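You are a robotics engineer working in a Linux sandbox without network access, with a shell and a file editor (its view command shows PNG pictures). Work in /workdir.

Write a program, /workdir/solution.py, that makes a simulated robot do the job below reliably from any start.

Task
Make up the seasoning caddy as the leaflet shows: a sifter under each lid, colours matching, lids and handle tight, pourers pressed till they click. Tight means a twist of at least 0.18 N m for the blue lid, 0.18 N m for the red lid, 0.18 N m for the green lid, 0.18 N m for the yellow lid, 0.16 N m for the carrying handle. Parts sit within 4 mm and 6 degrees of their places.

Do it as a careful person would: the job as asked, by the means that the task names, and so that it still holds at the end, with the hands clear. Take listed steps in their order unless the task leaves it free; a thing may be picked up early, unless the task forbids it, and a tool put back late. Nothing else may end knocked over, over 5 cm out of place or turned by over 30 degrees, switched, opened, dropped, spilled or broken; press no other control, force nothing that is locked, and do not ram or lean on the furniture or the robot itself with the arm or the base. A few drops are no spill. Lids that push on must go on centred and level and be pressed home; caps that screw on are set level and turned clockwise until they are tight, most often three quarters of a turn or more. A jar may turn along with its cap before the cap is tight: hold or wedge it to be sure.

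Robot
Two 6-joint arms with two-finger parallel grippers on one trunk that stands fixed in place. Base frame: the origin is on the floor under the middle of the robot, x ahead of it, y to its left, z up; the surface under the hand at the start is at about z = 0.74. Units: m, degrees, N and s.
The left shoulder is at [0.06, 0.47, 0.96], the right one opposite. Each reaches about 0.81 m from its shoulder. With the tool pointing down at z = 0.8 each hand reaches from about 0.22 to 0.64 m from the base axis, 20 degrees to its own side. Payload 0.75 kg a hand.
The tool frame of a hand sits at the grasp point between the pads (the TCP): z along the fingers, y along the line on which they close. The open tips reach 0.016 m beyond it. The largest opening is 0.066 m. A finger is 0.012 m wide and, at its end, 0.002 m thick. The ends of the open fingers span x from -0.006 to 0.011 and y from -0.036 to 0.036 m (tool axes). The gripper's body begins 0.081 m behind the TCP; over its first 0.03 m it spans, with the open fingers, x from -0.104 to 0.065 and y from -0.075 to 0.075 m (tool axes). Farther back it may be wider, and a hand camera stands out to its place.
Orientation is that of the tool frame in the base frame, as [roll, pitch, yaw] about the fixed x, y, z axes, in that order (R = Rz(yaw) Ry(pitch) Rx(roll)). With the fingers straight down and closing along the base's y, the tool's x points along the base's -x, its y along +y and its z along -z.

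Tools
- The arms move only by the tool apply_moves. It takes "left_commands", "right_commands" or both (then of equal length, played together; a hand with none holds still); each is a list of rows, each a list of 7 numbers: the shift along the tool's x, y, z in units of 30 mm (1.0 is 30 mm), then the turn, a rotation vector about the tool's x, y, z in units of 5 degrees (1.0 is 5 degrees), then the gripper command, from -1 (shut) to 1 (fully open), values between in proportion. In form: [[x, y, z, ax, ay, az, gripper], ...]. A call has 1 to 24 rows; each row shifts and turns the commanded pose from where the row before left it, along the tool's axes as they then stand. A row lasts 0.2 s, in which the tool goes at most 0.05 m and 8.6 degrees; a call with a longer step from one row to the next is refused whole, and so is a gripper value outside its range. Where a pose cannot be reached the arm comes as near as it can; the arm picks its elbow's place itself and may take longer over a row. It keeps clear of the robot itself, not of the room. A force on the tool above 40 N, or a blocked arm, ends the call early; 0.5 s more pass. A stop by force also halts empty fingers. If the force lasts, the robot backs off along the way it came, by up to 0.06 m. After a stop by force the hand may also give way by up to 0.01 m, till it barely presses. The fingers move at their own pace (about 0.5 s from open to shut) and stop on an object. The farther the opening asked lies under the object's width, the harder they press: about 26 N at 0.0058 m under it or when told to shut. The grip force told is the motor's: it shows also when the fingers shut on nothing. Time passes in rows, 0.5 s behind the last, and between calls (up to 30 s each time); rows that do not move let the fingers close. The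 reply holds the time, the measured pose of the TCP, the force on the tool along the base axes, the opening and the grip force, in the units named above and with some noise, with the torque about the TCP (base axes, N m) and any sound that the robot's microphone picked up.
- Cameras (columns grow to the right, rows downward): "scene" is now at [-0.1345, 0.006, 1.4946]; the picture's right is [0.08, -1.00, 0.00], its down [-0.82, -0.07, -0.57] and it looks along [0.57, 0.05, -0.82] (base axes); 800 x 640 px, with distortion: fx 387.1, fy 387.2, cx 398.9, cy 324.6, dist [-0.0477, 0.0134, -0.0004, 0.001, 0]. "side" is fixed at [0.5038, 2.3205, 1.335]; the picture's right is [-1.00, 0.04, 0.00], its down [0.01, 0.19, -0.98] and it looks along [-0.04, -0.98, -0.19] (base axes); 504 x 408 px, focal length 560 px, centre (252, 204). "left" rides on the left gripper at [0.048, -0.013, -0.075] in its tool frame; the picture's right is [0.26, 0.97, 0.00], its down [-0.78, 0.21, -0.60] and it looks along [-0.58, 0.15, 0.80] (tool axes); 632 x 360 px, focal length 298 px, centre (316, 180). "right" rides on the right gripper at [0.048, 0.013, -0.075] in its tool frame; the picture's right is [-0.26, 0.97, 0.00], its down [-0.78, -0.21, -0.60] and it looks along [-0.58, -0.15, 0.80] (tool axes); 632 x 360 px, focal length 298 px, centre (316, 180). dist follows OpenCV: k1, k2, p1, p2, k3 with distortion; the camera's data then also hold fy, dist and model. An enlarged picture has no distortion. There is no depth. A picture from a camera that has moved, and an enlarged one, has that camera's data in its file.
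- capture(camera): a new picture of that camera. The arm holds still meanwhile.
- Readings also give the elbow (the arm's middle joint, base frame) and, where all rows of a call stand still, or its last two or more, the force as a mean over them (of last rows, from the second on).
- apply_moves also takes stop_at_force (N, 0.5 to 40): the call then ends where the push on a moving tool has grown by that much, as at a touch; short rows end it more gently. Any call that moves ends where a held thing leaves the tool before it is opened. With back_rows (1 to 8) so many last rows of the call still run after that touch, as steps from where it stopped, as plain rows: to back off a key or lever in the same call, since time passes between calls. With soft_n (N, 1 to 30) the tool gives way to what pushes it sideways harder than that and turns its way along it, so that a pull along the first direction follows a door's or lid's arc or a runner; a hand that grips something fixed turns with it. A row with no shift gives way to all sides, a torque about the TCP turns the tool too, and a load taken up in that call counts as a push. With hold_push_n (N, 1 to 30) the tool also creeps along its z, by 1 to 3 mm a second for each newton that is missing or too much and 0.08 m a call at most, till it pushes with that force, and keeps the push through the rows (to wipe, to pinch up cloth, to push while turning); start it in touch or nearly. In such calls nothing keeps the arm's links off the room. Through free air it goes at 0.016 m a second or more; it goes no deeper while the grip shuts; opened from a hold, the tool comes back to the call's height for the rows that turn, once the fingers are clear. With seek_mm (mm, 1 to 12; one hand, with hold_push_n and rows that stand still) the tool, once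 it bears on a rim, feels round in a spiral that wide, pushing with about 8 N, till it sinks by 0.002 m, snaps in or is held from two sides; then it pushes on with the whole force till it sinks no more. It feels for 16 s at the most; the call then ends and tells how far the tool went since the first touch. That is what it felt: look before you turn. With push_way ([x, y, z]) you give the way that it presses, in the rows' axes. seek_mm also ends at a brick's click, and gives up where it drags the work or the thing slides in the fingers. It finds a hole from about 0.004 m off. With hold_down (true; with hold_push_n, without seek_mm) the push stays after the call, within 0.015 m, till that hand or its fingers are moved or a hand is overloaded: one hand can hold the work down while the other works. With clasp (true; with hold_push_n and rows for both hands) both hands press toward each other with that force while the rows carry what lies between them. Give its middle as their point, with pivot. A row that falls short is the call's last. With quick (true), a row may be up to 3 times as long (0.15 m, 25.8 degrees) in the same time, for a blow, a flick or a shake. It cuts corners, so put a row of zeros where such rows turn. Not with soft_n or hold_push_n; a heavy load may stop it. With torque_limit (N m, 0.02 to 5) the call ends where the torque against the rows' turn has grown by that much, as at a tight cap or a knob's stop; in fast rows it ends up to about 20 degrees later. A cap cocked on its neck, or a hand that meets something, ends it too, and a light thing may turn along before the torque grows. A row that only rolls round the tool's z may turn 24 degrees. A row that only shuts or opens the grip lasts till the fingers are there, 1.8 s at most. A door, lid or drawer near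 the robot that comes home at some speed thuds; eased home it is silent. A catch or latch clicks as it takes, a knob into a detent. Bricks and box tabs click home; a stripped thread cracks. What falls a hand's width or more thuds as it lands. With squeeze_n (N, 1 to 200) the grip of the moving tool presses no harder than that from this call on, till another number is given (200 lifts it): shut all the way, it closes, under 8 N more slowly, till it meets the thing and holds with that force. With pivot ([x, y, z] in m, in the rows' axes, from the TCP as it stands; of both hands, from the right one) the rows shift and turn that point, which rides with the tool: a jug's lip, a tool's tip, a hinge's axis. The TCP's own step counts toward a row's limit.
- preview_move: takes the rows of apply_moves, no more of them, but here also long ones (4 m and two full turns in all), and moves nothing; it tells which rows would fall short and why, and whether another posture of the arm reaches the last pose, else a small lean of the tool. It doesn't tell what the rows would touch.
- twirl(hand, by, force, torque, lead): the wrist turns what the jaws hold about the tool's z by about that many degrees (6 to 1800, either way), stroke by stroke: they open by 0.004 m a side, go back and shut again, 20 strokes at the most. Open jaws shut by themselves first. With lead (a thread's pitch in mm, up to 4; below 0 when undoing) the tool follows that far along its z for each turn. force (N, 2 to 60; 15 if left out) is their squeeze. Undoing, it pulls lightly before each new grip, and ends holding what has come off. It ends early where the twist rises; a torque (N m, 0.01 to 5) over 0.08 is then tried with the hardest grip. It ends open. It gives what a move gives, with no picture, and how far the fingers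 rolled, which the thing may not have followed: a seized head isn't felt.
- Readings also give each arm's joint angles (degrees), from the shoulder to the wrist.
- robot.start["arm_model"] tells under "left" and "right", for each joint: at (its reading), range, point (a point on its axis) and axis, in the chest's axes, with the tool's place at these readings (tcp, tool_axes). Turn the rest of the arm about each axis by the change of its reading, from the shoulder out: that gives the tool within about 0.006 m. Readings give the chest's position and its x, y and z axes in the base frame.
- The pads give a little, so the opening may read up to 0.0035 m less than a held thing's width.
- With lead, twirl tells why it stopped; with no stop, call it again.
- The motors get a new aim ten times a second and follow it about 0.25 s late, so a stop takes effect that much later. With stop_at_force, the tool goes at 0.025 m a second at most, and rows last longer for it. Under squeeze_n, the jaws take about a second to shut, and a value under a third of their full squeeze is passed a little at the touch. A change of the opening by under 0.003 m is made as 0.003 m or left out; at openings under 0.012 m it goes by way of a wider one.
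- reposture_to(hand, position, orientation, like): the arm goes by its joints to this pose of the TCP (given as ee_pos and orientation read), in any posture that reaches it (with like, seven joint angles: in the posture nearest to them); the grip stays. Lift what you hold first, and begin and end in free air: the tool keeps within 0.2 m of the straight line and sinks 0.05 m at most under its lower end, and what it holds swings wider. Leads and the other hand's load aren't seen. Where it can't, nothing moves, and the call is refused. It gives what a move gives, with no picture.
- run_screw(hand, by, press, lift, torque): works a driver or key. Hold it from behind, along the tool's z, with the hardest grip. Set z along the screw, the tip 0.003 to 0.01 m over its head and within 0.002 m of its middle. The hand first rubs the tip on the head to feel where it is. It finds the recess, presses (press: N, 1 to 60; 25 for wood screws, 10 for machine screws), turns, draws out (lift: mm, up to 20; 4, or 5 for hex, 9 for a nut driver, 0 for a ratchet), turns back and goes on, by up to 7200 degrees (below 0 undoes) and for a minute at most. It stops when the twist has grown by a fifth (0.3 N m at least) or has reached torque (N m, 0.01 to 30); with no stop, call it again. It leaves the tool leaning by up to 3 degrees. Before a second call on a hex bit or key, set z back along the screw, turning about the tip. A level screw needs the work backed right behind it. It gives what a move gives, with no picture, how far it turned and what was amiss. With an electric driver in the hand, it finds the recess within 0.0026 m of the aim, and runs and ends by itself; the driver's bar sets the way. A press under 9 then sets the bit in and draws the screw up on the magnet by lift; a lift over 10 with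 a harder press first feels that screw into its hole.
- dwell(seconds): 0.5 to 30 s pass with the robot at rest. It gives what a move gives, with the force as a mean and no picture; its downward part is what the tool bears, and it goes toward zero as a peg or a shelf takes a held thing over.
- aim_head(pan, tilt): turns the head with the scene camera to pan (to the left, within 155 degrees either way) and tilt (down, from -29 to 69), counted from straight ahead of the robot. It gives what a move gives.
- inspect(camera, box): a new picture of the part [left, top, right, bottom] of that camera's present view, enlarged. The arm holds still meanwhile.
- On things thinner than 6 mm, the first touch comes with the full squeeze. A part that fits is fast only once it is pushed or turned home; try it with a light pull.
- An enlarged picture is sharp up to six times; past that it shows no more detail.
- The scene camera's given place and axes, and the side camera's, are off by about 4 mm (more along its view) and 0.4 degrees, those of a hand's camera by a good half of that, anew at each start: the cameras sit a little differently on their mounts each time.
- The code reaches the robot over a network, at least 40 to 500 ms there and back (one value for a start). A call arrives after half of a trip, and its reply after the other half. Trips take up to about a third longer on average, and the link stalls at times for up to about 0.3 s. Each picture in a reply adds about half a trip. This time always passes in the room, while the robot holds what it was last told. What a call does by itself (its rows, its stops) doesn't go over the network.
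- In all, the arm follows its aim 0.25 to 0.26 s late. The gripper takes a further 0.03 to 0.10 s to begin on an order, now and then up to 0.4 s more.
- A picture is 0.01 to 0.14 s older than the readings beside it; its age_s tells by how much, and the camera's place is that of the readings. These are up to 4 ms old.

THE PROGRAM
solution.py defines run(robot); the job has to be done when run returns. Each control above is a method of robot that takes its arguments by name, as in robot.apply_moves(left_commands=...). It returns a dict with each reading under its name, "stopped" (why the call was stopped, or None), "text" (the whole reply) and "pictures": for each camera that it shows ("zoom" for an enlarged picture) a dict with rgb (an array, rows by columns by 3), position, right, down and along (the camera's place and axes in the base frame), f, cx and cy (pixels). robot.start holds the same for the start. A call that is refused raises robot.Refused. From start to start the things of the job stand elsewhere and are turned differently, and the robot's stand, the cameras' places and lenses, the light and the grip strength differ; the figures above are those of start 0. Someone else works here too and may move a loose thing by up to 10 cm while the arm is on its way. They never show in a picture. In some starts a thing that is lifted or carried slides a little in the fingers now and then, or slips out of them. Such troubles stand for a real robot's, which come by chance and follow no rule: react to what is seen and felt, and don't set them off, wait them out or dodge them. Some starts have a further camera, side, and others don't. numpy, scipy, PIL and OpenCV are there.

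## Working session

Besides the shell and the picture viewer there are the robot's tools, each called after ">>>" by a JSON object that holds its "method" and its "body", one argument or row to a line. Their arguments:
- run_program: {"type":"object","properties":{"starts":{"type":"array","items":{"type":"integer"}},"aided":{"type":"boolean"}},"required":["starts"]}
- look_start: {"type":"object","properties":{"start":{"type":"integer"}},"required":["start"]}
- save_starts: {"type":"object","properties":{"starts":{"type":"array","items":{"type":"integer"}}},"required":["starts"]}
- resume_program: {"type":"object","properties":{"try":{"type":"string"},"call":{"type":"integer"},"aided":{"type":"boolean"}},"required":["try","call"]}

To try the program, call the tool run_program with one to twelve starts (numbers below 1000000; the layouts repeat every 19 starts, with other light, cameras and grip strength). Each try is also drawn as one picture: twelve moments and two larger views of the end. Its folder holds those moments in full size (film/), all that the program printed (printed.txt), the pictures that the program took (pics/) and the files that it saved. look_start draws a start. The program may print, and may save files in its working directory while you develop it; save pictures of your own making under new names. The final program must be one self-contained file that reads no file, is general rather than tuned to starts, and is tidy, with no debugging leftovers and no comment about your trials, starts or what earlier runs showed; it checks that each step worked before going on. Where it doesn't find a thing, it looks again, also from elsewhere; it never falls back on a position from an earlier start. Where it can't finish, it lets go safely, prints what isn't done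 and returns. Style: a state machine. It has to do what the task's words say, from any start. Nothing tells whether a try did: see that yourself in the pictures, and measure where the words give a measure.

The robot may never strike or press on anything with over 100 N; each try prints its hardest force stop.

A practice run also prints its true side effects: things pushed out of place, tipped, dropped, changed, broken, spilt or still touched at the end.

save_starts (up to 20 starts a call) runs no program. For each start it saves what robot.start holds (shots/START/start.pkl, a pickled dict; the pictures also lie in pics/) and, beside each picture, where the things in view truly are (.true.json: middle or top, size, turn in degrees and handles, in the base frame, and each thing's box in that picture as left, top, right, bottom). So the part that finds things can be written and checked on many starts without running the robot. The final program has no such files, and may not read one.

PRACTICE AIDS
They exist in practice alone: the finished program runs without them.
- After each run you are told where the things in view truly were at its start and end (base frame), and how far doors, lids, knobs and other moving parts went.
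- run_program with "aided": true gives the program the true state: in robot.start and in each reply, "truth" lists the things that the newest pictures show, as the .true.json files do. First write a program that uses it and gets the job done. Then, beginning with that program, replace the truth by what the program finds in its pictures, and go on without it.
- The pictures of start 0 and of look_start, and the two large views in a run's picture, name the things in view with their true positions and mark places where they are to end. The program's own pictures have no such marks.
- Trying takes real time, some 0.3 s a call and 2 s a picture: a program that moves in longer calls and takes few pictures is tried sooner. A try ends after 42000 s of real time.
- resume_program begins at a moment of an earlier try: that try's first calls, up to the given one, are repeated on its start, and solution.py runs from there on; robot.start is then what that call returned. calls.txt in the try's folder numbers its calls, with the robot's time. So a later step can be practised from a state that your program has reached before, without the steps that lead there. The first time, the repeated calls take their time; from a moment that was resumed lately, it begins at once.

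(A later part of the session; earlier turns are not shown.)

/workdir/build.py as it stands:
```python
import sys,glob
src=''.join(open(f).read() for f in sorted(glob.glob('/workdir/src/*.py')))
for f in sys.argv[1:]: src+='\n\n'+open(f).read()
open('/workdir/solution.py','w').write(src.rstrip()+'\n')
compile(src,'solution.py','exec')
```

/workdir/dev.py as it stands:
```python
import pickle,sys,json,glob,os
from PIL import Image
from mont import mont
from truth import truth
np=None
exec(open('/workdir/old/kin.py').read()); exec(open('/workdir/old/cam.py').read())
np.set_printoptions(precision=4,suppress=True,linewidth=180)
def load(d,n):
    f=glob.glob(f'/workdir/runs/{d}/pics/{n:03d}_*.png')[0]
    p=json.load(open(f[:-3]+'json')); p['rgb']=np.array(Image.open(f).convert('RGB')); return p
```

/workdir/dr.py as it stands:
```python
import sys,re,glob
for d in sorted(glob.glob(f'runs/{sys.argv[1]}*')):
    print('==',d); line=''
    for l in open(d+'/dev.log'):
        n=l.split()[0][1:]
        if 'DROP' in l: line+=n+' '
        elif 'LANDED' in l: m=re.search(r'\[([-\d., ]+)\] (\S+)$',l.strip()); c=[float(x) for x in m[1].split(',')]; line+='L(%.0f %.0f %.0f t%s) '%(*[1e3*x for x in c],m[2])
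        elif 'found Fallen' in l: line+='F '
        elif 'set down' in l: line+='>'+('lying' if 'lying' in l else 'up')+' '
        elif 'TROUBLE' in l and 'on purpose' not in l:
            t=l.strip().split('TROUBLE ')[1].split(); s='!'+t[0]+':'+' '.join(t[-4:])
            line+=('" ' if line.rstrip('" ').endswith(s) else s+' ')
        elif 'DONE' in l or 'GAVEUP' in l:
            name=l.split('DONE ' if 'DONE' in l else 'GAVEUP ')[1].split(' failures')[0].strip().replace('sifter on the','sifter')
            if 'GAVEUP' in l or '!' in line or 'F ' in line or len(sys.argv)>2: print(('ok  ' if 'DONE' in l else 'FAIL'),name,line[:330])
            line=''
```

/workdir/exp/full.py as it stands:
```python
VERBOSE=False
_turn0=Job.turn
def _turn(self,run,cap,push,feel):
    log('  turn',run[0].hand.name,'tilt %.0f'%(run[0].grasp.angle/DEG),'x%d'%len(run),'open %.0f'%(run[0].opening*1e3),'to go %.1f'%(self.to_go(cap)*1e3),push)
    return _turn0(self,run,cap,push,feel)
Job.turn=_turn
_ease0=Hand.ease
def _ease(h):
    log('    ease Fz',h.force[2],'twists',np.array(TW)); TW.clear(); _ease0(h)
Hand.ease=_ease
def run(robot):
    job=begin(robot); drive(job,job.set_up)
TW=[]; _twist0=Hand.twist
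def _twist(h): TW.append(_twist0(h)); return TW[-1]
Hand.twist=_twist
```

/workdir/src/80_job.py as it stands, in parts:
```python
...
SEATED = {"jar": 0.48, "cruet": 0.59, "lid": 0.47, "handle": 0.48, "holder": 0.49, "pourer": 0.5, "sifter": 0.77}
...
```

>>> {"method": "run_program", "body": {
  "starts": [3,5,8,11,15,17],
  "aided": true
}}

```text
start 3: the program crashed; ended at 208 s after 77 calls; force stops 0; side effects: none; picture: runs/064_start3/film.png
truly, at the start (base frame, m): bamboo caddy middle [0.44, 0.164, 0.761], turned 173.0 degrees; salt jar middle [0.325, 0.402, 0.775], turned 58.0 degrees; sifter middle [0.436, -0.046, 0.749], turned 28.0 degrees; chilli jar middle [0.411, 0.59, 0.779], turned 147.0 degrees; sifter middle [0.398, -0.117, 0.749], turned -90.0 degrees; pepper jar middle [0.393, 0.479, 0.779], turned -57.0 degrees; sifter middle [0.325, -0.148, 0.745], turned -94.0 degrees; cumin jar middle [0.488, 0.575, 0.779], turned -90.0 degrees; sifter middle [0.418, -0.204, 0.749], turned 171.0 degrees; soy cruet middle [0.666, 0.596, 0.792], turned 162.0 degrees; vinegar cruet middle [0.578, 0.575, 0.796], turned -90.0 degrees; toothpick holder middle [0.602, 0.38, 0.774], turned -118.0 degrees; blue lid middle [0.518, -0.069, 0.755], turned -36.0 degrees; red lid middle [0.598, -0.181, 0.755], turned -126.0 degrees; green lid middle [0.488, -0.235, 0.755], turned -90.0 degrees; yellow lid middle [0.488, -0.15, 0.755], turned -90.0 degrees
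truly, at the end (base frame, m): bamboo caddy middle [0.38, 0.1, 0.761], turned -6.0 degrees; salt jar middle [0.325, 0.402, 0.775], turned 58.0 degrees; sifter middle [0.436, -0.046, 0.749], turned 28.0 degrees; chilli jar middle [0.411, 0.59, 0.779], turned 147.0 degrees; sifter middle [0.398, -0.117, 0.749], turned -90.0 degrees; pepper jar middle [0.393, 0.479, 0.779], turned -57.0 degrees; sifter middle [0.325, -0.148, 0.745], turned -94.0 degrees; cumin jar middle [0.488, 0.575, 0.779], turned -90.0 degrees; sifter middle [0.418, -0.204, 0.749], turned 171.0 degrees; soy cruet middle [0.666, 0.596, 0.792], turned 162.0 degrees; vinegar cruet middle [0.578, 0.575, 0.796], turned -90.0 degrees; toothpick holder middle [0.602, 0.38, 0.774], turned -118.0 degrees; blue lid middle [0.518, -0.069, 0.755], turned -36.0 degrees; red lid middle [0.598, -0.181, 0.755], turned -126.0 degrees; green lid middle [0.488, -0.235, 0.755], turned -90.0 degrees; yellow lid middle [0.488, -0.15, 0.755], turned -90.0 degrees
Traceback (most recent call last):
  File "solution.py", line 2785, in run
    sys.stdout=open(os.devnull,'w'); job=begin(robot); only(job,'jar','sifter','lid'); job.steps=[s for s in ASSEMBLY if s[0].kind in('jar','sifter','lid')]; drive(job,job.set_up)
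                                                                                                                                                              ~~~~~^^^^^^^^^^^^^^^^
  File "solution.py", line 2688, in drive
    try: state=state()
               ~~~~~^^
  File "solution.py", line 2274, in fetch
    return self.place if self.pick(part, stance) else self.fetch
                         ~~~~~~~~~^^^^^^^^^^^^^^
  File "solution.py", line 2305, in pick
    found = refind(self.world, view, part, 0.009, doubt)
  File "solution.py", line 2626, in g
    before=after(None,*a,pre=True)
TypeError: _refind() got multiple values for argument 'pre'

start 5: the program crashed; ended at 201 s after 72 calls; force stops 0; side effects: none; picture: runs/064_start5/film.png
truly, at the start (base frame, m): bamboo caddy middle [0.468, 0.01, 0.761], turned -83.0 degrees; salt jar middle [0.405, 0.255, 0.779], turned 111.0 degrees; sifter middle [0.335, -0.212, 0.749], turned -88.0 degrees; chilli jar middle [0.39, 0.347, 0.779], turned -64.0 degrees; sifter middle [0.499, -0.295, 0.749], turned 127.0 degrees; pepper jar middle [0.271, 0.346, 0.775], turned -176.0 degrees; sifter middle [0.314, -0.34, 0.749], turned -178.0 degrees; cumin jar middle [0.333, 0.441, 0.779], turned -159.0 degrees; sifter middle [0.356, -0.411, 0.749], turned 169.0 degrees; soy cruet middle [0.521, 0.404, 0.796], turned 108.0 degrees; vinegar cruet middle [0.616, 0.459, 0.792], turned 40.0 degrees; toothpick holder middle [0.539, 0.284, 0.774], turned -110.0 degrees; blue lid middle [0.399, -0.237, 0.755], turned -29.0 degrees; red lid middle [0.517, -0.39, 0.755], turned -88.0 degrees; green lid middle [0.423, -0.398, 0.755], turned 129.0 degrees; yellow lid middle [0.429, -0.308, 0.755],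 turned -88.0 degrees
truly, at the end (base frame, m): bamboo caddy middle [0.395, 0.064, 0.761], turned -9.0 degrees; salt jar middle [0.405, 0.255, 0.779], turned 111.0 degrees; sifter middle [0.335, -0.212, 0.749], turned -88.0 degrees; chilli jar middle [0.39, 0.347, 0.779], turned -64.0 degrees; sifter middle [0.499, -0.295, 0.749], turned 127.0 degrees; pepper jar middle [0.271, 0.346, 0.775], turned -176.0 degrees; sifter middle [0.314, -0.34, 0.749], turned -178.0 degrees; cumin jar middle [0.333, 0.441, 0.779], turned -159.0 degrees; sifter middle [0.356, -0.411, 0.749], turned 169.0 degrees; soy cruet middle [0.521, 0.404, 0.796], turned 108.0 degrees; vinegar cruet middle [0.616, 0.459, 0.792], turned 40.0 degrees; toothpick holder middle [0.539, 0.284, 0.774], turned -110.0 degrees; blue lid middle [0.399, -0.237, 0.755], turned -29.0 degrees; red lid middle [0.517, -0.39, 0.755], turned -88.0 degrees; green lid middle [0.423, -0.398, 0.755], turned 129.0 degrees; yellow lid middle [0.429, -0.308, 0.755], turned -88.0 degrees
Traceback (most recent call last):
  File "solution.py", line 2785, in run
    sys.stdout=open(os.devnull,'w'); job=begin(robot); only(job,'jar','sifter','lid'); job.steps=[s for s in ASSEMBLY if s[0].kind in('jar','sifter','lid')]; drive(job,job.set_up)
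                                                                                                                                                              ~~~~~^^^^^^^^^^^^^^^^
  File "solution.py", line 2688, in drive
    try: state=state()
               ~~~~~^^
  File "solution.py", line 2274, in fetch
    return self.place if self.pick(part, stance) else self.fetch
                         ~~~~~~~~~^^^^^^^^^^^^^^
  File "solution.py", line 2305, in pick
    found = refind(self.world, view, part, 0.009, doubt)
  File "solution.py", line 2626, in g
    before=after(None,*a,pre=True)
TypeError: _refind() got multiple values for argument 'pre'

start 8: the program crashed; ended at 215 s after 84 calls; force stops 0; side effects: none; picture: runs/064_start8/film.png
truly, at the start (base frame, m): bamboo caddy middle [0.424, -0.03, 0.761], turned -107.0 degrees; salt jar middle [0.4, 0.19, 0.779], turned -7.0 degrees; sifter middle [0.348, -0.251, 0.749], turned -90.0 degrees; chilli jar middle [0.273, 0.366, 0.775], turned -6.0 degrees; sifter middle [0.498, -0.357, 0.749], turned -2.0 degrees; pepper jar middle [0.364, 0.299, 0.779], turned -36.0 degrees; sifter middle [0.337, -0.317, 0.749], turned 134.0 degrees; cumin jar middle [0.436, 0.393, 0.779], turned 39.0 degrees; sifter middle [0.348, -0.449, 0.749], turned -90.0 degrees; soy cruet middle [0.522, 0.25, 0.796], turned 52.0 degrees; vinegar cruet middle [0.528, 0.375, 0.796], turned -90.0 degrees; toothpick holder middle [0.598, 0.374, 0.77], turned -165.0 degrees; blue lid middle [0.469, -0.271, 0.755], turned 62.0 degrees; red lid middle [0.523, -0.435, 0.755], turned -90.0 degrees; green lid middle [0.455, -0.445, 0.755], turned -79.0 degrees; yellow lid middle [0.407, -0.355, 0.755], turned -150.0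 degrees
truly, at the end (base frame, m): bamboo caddy middle [0.381, 0.051, 0.761], turned -8.0 degrees; salt jar middle [0.4, 0.19, 0.779], turned -7.0 degrees; sifter middle [0.348, -0.251, 0.749], turned -90.0 degrees; chilli jar middle [0.273, 0.366, 0.775], turned -6.0 degrees; sifter middle [0.498, -0.357, 0.749], turned -2.0 degrees; pepper jar middle [0.364, 0.299, 0.779], turned -36.0 degrees; sifter middle [0.337, -0.317, 0.749], turned 134.0 degrees; cumin jar middle [0.436, 0.393, 0.779], turned 39.0 degrees; sifter middle [0.348, -0.449, 0.749], turned -90.0 degrees; soy cruet middle [0.522, 0.25, 0.796], turned 52.0 degrees; vinegar cruet middle [0.528, 0.375, 0.796], turned -90.0 degrees; toothpick holder middle [0.598, 0.374, 0.77], turned -165.0 degrees; blue lid middle [0.469, -0.271, 0.755], turned 62.0 degrees; red lid middle [0.523, -0.435, 0.755], turned -90.0 degrees; green lid middle [0.455, -0.445, 0.755], turned -79.0 degrees; yellow lid middle [0.407, -0.355, 0.755], turned -150.0 degrees
Traceback (most recent call last):
  File "solution.py", line 2785, in run
    sys.stdout=open(os.devnull,'w'); job=begin(robot); only(job,'jar','sifter','lid'); job.steps=[s for s in ASSEMBLY if s[0].kind in('jar','sifter','lid')]; drive(job,job.set_up)
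                                                                                                                                                              ~~~~~^^^^^^^^^^^^^^^^
  File "solution.py", line 2688, in drive
    try: state=state()
               ~~~~~^^
  File "solution.py", line 2274, in fetch
    return self.place if self.pick(part, stance) else self.fetch
                         ~~~~~~~~~^^^^^^^^^^^^^^
  File "solution.py", line 2305, in pick
    found = refind(self.world, view, part, 0.009, doubt)
  File "solution.py", line 2626, in g
    before=after(None,*a,pre=True)
TypeError: _refind() got multiple values for argument 'pre'

start 11: the program crashed; ended at 164 s after 72 calls; force stops 0; side effects: none; picture: runs/064_start11/film.png
truly, at the start (base frame, m): bamboo caddy middle [0.43, 0.138, 0.761], turned 77.0 degrees; salt jar middle [0.48, 0.371, 0.779], turned -88.0 degrees; sifter middle [0.401, -0.122, 0.749], turned -88.0 degrees; chilli jar middle [0.385, 0.539, 0.779], turned -88.0 degrees; sifter middle [0.376, -0.187, 0.749], turned 136.0 degrees; pepper jar middle [0.368, 0.435, 0.779], turned 58.0 degrees; sifter middle [0.405, -0.254, 0.749], turned -88.0 degrees; cumin jar middle [0.475, 0.541, 0.779], turned -88.0 degrees; sifter middle [0.406, -0.32, 0.749], turned -88.0 degrees; soy cruet middle [0.543, 0.465, 0.796], turned 123.0 degrees; vinegar cruet middle [0.565, 0.544, 0.796], turned -88.0 degrees; toothpick holder middle [0.588, 0.393, 0.774], turned 122.0 degrees; blue lid middle [0.47, -0.183, 0.755], turned -131.0 degrees; red lid middle [0.592, -0.295, 0.755], turned 83.0 degrees; green lid middle [0.466, -0.268, 0.755], turned 10.0 degrees; yellow lid middle [0.55, -0.209, 0.755], turned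 61.0 degrees
truly, at the end (base frame, m): bamboo caddy middle [0.392, 0.087, 0.761], turned -5.0 degrees; salt jar middle [0.48, 0.371, 0.779], turned -88.0 degrees; sifter middle [0.401, -0.122, 0.749], turned -88.0 degrees; chilli jar middle [0.385, 0.539, 0.779], turned -88.0 degrees; sifter middle [0.376, -0.187, 0.749], turned 136.0 degrees; pepper jar middle [0.368, 0.435, 0.779], turned 58.0 degrees; sifter middle [0.405, -0.254, 0.749], turned -88.0 degrees; cumin jar middle [0.475, 0.541, 0.779], turned -88.0 degrees; sifter middle [0.406, -0.32, 0.749], turned -88.0 degrees; soy cruet middle [0.543, 0.465, 0.796], turned 123.0 degrees; vinegar cruet middle [0.565, 0.544, 0.796], turned -88.0 degrees; toothpick holder middle [0.588, 0.393, 0.774], turned 122.0 degrees; blue lid middle [0.47, -0.183, 0.755], turned -131.0 degrees; red lid middle [0.592, -0.295, 0.755], turned 83.0 degrees; green lid middle [0.466, -0.268, 0.755], turned 10.0 degrees; yellow lid middle [0.55, -0.209, 0.755], turned 61.0 degrees
Traceback (most recent call last):
  File "solution.py", line 2785, in run
    sys.stdout=open(os.devnull,'w'); job=begin(robot); only(job,'jar','sifter','lid'); job.steps=[s for s in ASSEMBLY if s[0].kind in('jar','sifter','lid')]; drive(job,job.set_up)
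                                                                                                                                                              ~~~~~^^^^^^^^^^^^^^^^
  File "solution.py", line 2688, in drive
    try: state=state()
               ~~~~~^^
  File "solution.py", line 2274, in fetch
    return self.place if self.pick(part, stance) else self.fetch
                         ~~~~~~~~~^^^^^^^^^^^^^^
  File "solution.py", line 2305, in pick
    found = refind(self.world, view, part, 0.009, doubt)
  File "solution.py", line 2626, in g
    before=after(None,*a,pre=True)
TypeError: _refind() got multiple values for argument 'pre'

start 15: the program crashed; ended at 169 s after 72 calls; force stops 0; side effects: none; picture: runs/064_start15/film.png
truly, at the start (base frame, m): bamboo caddy middle [0.494, 0.171, 0.761], turned 8.0 degrees; salt jar middle [0.371, 0.482, 0.775], turned 73.0 degrees; sifter middle [0.409, -0.189, 0.749], turned 126.0 degrees; chilli jar middle [0.448, 0.575, 0.779], turned -90.0 degrees; sifter middle [0.432, -0.12, 0.749], turned -97.0 degrees; pepper jar middle [0.45, 0.473, 0.779], turned 9.0 degrees; sifter middle [0.598, -0.071, 0.749], turned 67.0 degrees; cumin jar middle [0.538, 0.575, 0.779], turned -90.0 degrees; sifter middle [0.416, -0.251, 0.749], turned -97.0 degrees; soy cruet middle [0.605, 0.487, 0.796], turned 2.0 degrees; vinegar cruet middle [0.628, 0.575, 0.796], turned -90.0 degrees; toothpick holder middle [0.628, 0.405, 0.774], turned -90.0 degrees; blue lid middle [0.505, -0.061, 0.755], turned -7.0 degrees; red lid middle [0.618, -0.274, 0.755], turned 136.0 degrees; green lid middle [0.533, -0.251, 0.755], turned -31.0 degrees; yellow lid middle [0.502, -0.13, 0.755], turned 142.0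 degrees
truly, at the end (base frame, m): bamboo caddy middle [0.425, 0.088, 0.761], turned -2.0 degrees; salt jar middle [0.371, 0.482, 0.775], turned 73.0 degrees; sifter middle [0.409, -0.189, 0.749], turned 126.0 degrees; chilli jar middle [0.448, 0.575, 0.779], turned -90.0 degrees; sifter middle [0.432, -0.12, 0.749], turned -97.0 degrees; pepper jar middle [0.45, 0.473, 0.779], turned 9.0 degrees; sifter middle [0.598, -0.071, 0.749], turned 67.0 degrees; cumin jar middle [0.538, 0.575, 0.779], turned -90.0 degrees; sifter middle [0.416, -0.251, 0.749], turned -97.0 degrees; soy cruet middle [0.605, 0.487, 0.796], turned 2.0 degrees; vinegar cruet middle [0.628, 0.575, 0.796], turned -90.0 degrees; toothpick holder middle [0.628, 0.405, 0.774], turned -90.0 degrees; blue lid middle [0.505, -0.061, 0.755], turned -7.0 degrees; red lid middle [0.618, -0.274, 0.755], turned 136.0 degrees; green lid middle [0.533, -0.251, 0.755], turned -31.0 degrees; yellow lid middle [0.502, -0.13, 0.755], turned 142.0 degrees
Traceback (most recent call last):
  File "solution.py", line 2785, in run
    sys.stdout=open(os.devnull,'w'); job=begin(robot); only(job,'jar','sifter','lid'); job.steps=[s for s in ASSEMBLY if s[0].kind in('jar','sifter','lid')]; drive(job,job.set_up)
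                                                                                                                                                              ~~~~~^^^^^^^^^^^^^^^^
  File "solution.py", line 2688, in drive
    try: state=state()
               ~~~~~^^
  File "solution.py", line 2274, in fetch
    return self.place if self.pick(part, stance) else self.fetch
                         ~~~~~~~~~^^^^^^^^^^^^^^
  File "solution.py", line 2305, in pick
    found = refind(self.world, view, part, 0.009, doubt)
  File "solution.py", line 2626, in g
    before=after(None,*a,pre=True)
TypeError: _refind() got multiple values for argument 'pre'

start 17: the program crashed; ended at 199 s after 73 calls; force stops 0; side effects: none; picture: runs/064_start17/film.png
truly, at the start (base frame, m): bamboo caddy middle [0.457, -0.03, 0.761], turned -89.0 degrees; salt jar middle [0.483, 0.201, 0.779], turned -85.0 degrees; sifter middle [0.398, -0.251, 0.749], turned -90.0 degrees; chilli jar middle [0.394, 0.374, 0.779], turned 176.0 degrees; sifter middle [0.417, -0.311, 0.749], turned -75.0 degrees; pepper jar middle [0.385, 0.277, 0.779], turned -85.0 degrees; sifter middle [0.398, -0.383, 0.749], turned -90.0 degrees; cumin jar middle [0.467, 0.37, 0.779], turned -85.0 degrees; sifter middle [0.398, -0.449, 0.749], turned -90.0 degrees; soy cruet middle [0.543, 0.295, 0.796], turned -99.0 degrees; vinegar cruet middle [0.556, 0.379, 0.796], turned -85.0 degrees; toothpick holder middle [0.572, 0.209, 0.774], turned -85.0 degrees; blue lid middle [0.499, -0.251, 0.755], turned 121.0 degrees; red lid middle [0.601, -0.412, 0.755], turned -141.0 degrees; green lid middle [0.523, -0.447, 0.755], turned 2.0 degrees; yellow lid middle [0.488, -0.35, 0.755],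 turned -90.0 degrees
truly, at the end (base frame, m): bamboo caddy middle [0.393, 0.045, 0.761], turned -5.0 degrees; salt jar middle [0.483, 0.201, 0.779], turned -85.0 degrees; sifter middle [0.398, -0.251, 0.749], turned -90.0 degrees; chilli jar middle [0.394, 0.374, 0.779], turned 176.0 degrees; sifter middle [0.417, -0.311, 0.749], turned -75.0 degrees; pepper jar middle [0.385, 0.277, 0.779], turned -85.0 degrees; sifter middle [0.398, -0.383, 0.749], turned -90.0 degrees; cumin jar middle [0.467, 0.37, 0.779], turned -85.0 degrees; sifter middle [0.398, -0.449, 0.749], turned -90.0 degrees; soy cruet middle [0.543, 0.295, 0.796], turned -99.0 degrees; vinegar cruet middle [0.556, 0.379, 0.796], turned -85.0 degrees; toothpick holder middle [0.572, 0.209, 0.774], turned -85.0 degrees; blue lid middle [0.499, -0.251, 0.755], turned 121.0 degrees; red lid middle [0.601, -0.412, 0.755], turned -141.0 degrees; green lid middle [0.523, -0.447, 0.755], turned 2.0 degrees; yellow lid middle [0.488, -0.35, 0.755], turned -90.0 degrees
Traceback (most recent call last):
  File "solution.py", line 2785, in run
    sys.stdout=open(os.devnull,'w'); job=begin(robot); only(job,'jar','sifter','lid'); job.steps=[s for s in ASSEMBLY if s[0].kind in('jar','sifter','lid')]; drive(job,job.set_up)
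                                                                                                                                                              ~~~~~^^^^^^^^^^^^^^^^
  File "solution.py", line 2688, in drive
    try: state=state()
               ~~~~~^^
  File "solution.py", line 2274, in fetch
    return self.place if self.pick(part, stance) else self.fetch
                         ~~~~~~~~~^^^^^^^^^^^^^^
  File "solution.py", line 2305, in pick
    found = refind(self.world, view, part, 0.009, doubt)
  File "solution.py", line 2626, in g
    before=after(None,*a,pre=True)
TypeError: _refind() got multiple values for argument 'pre'
```

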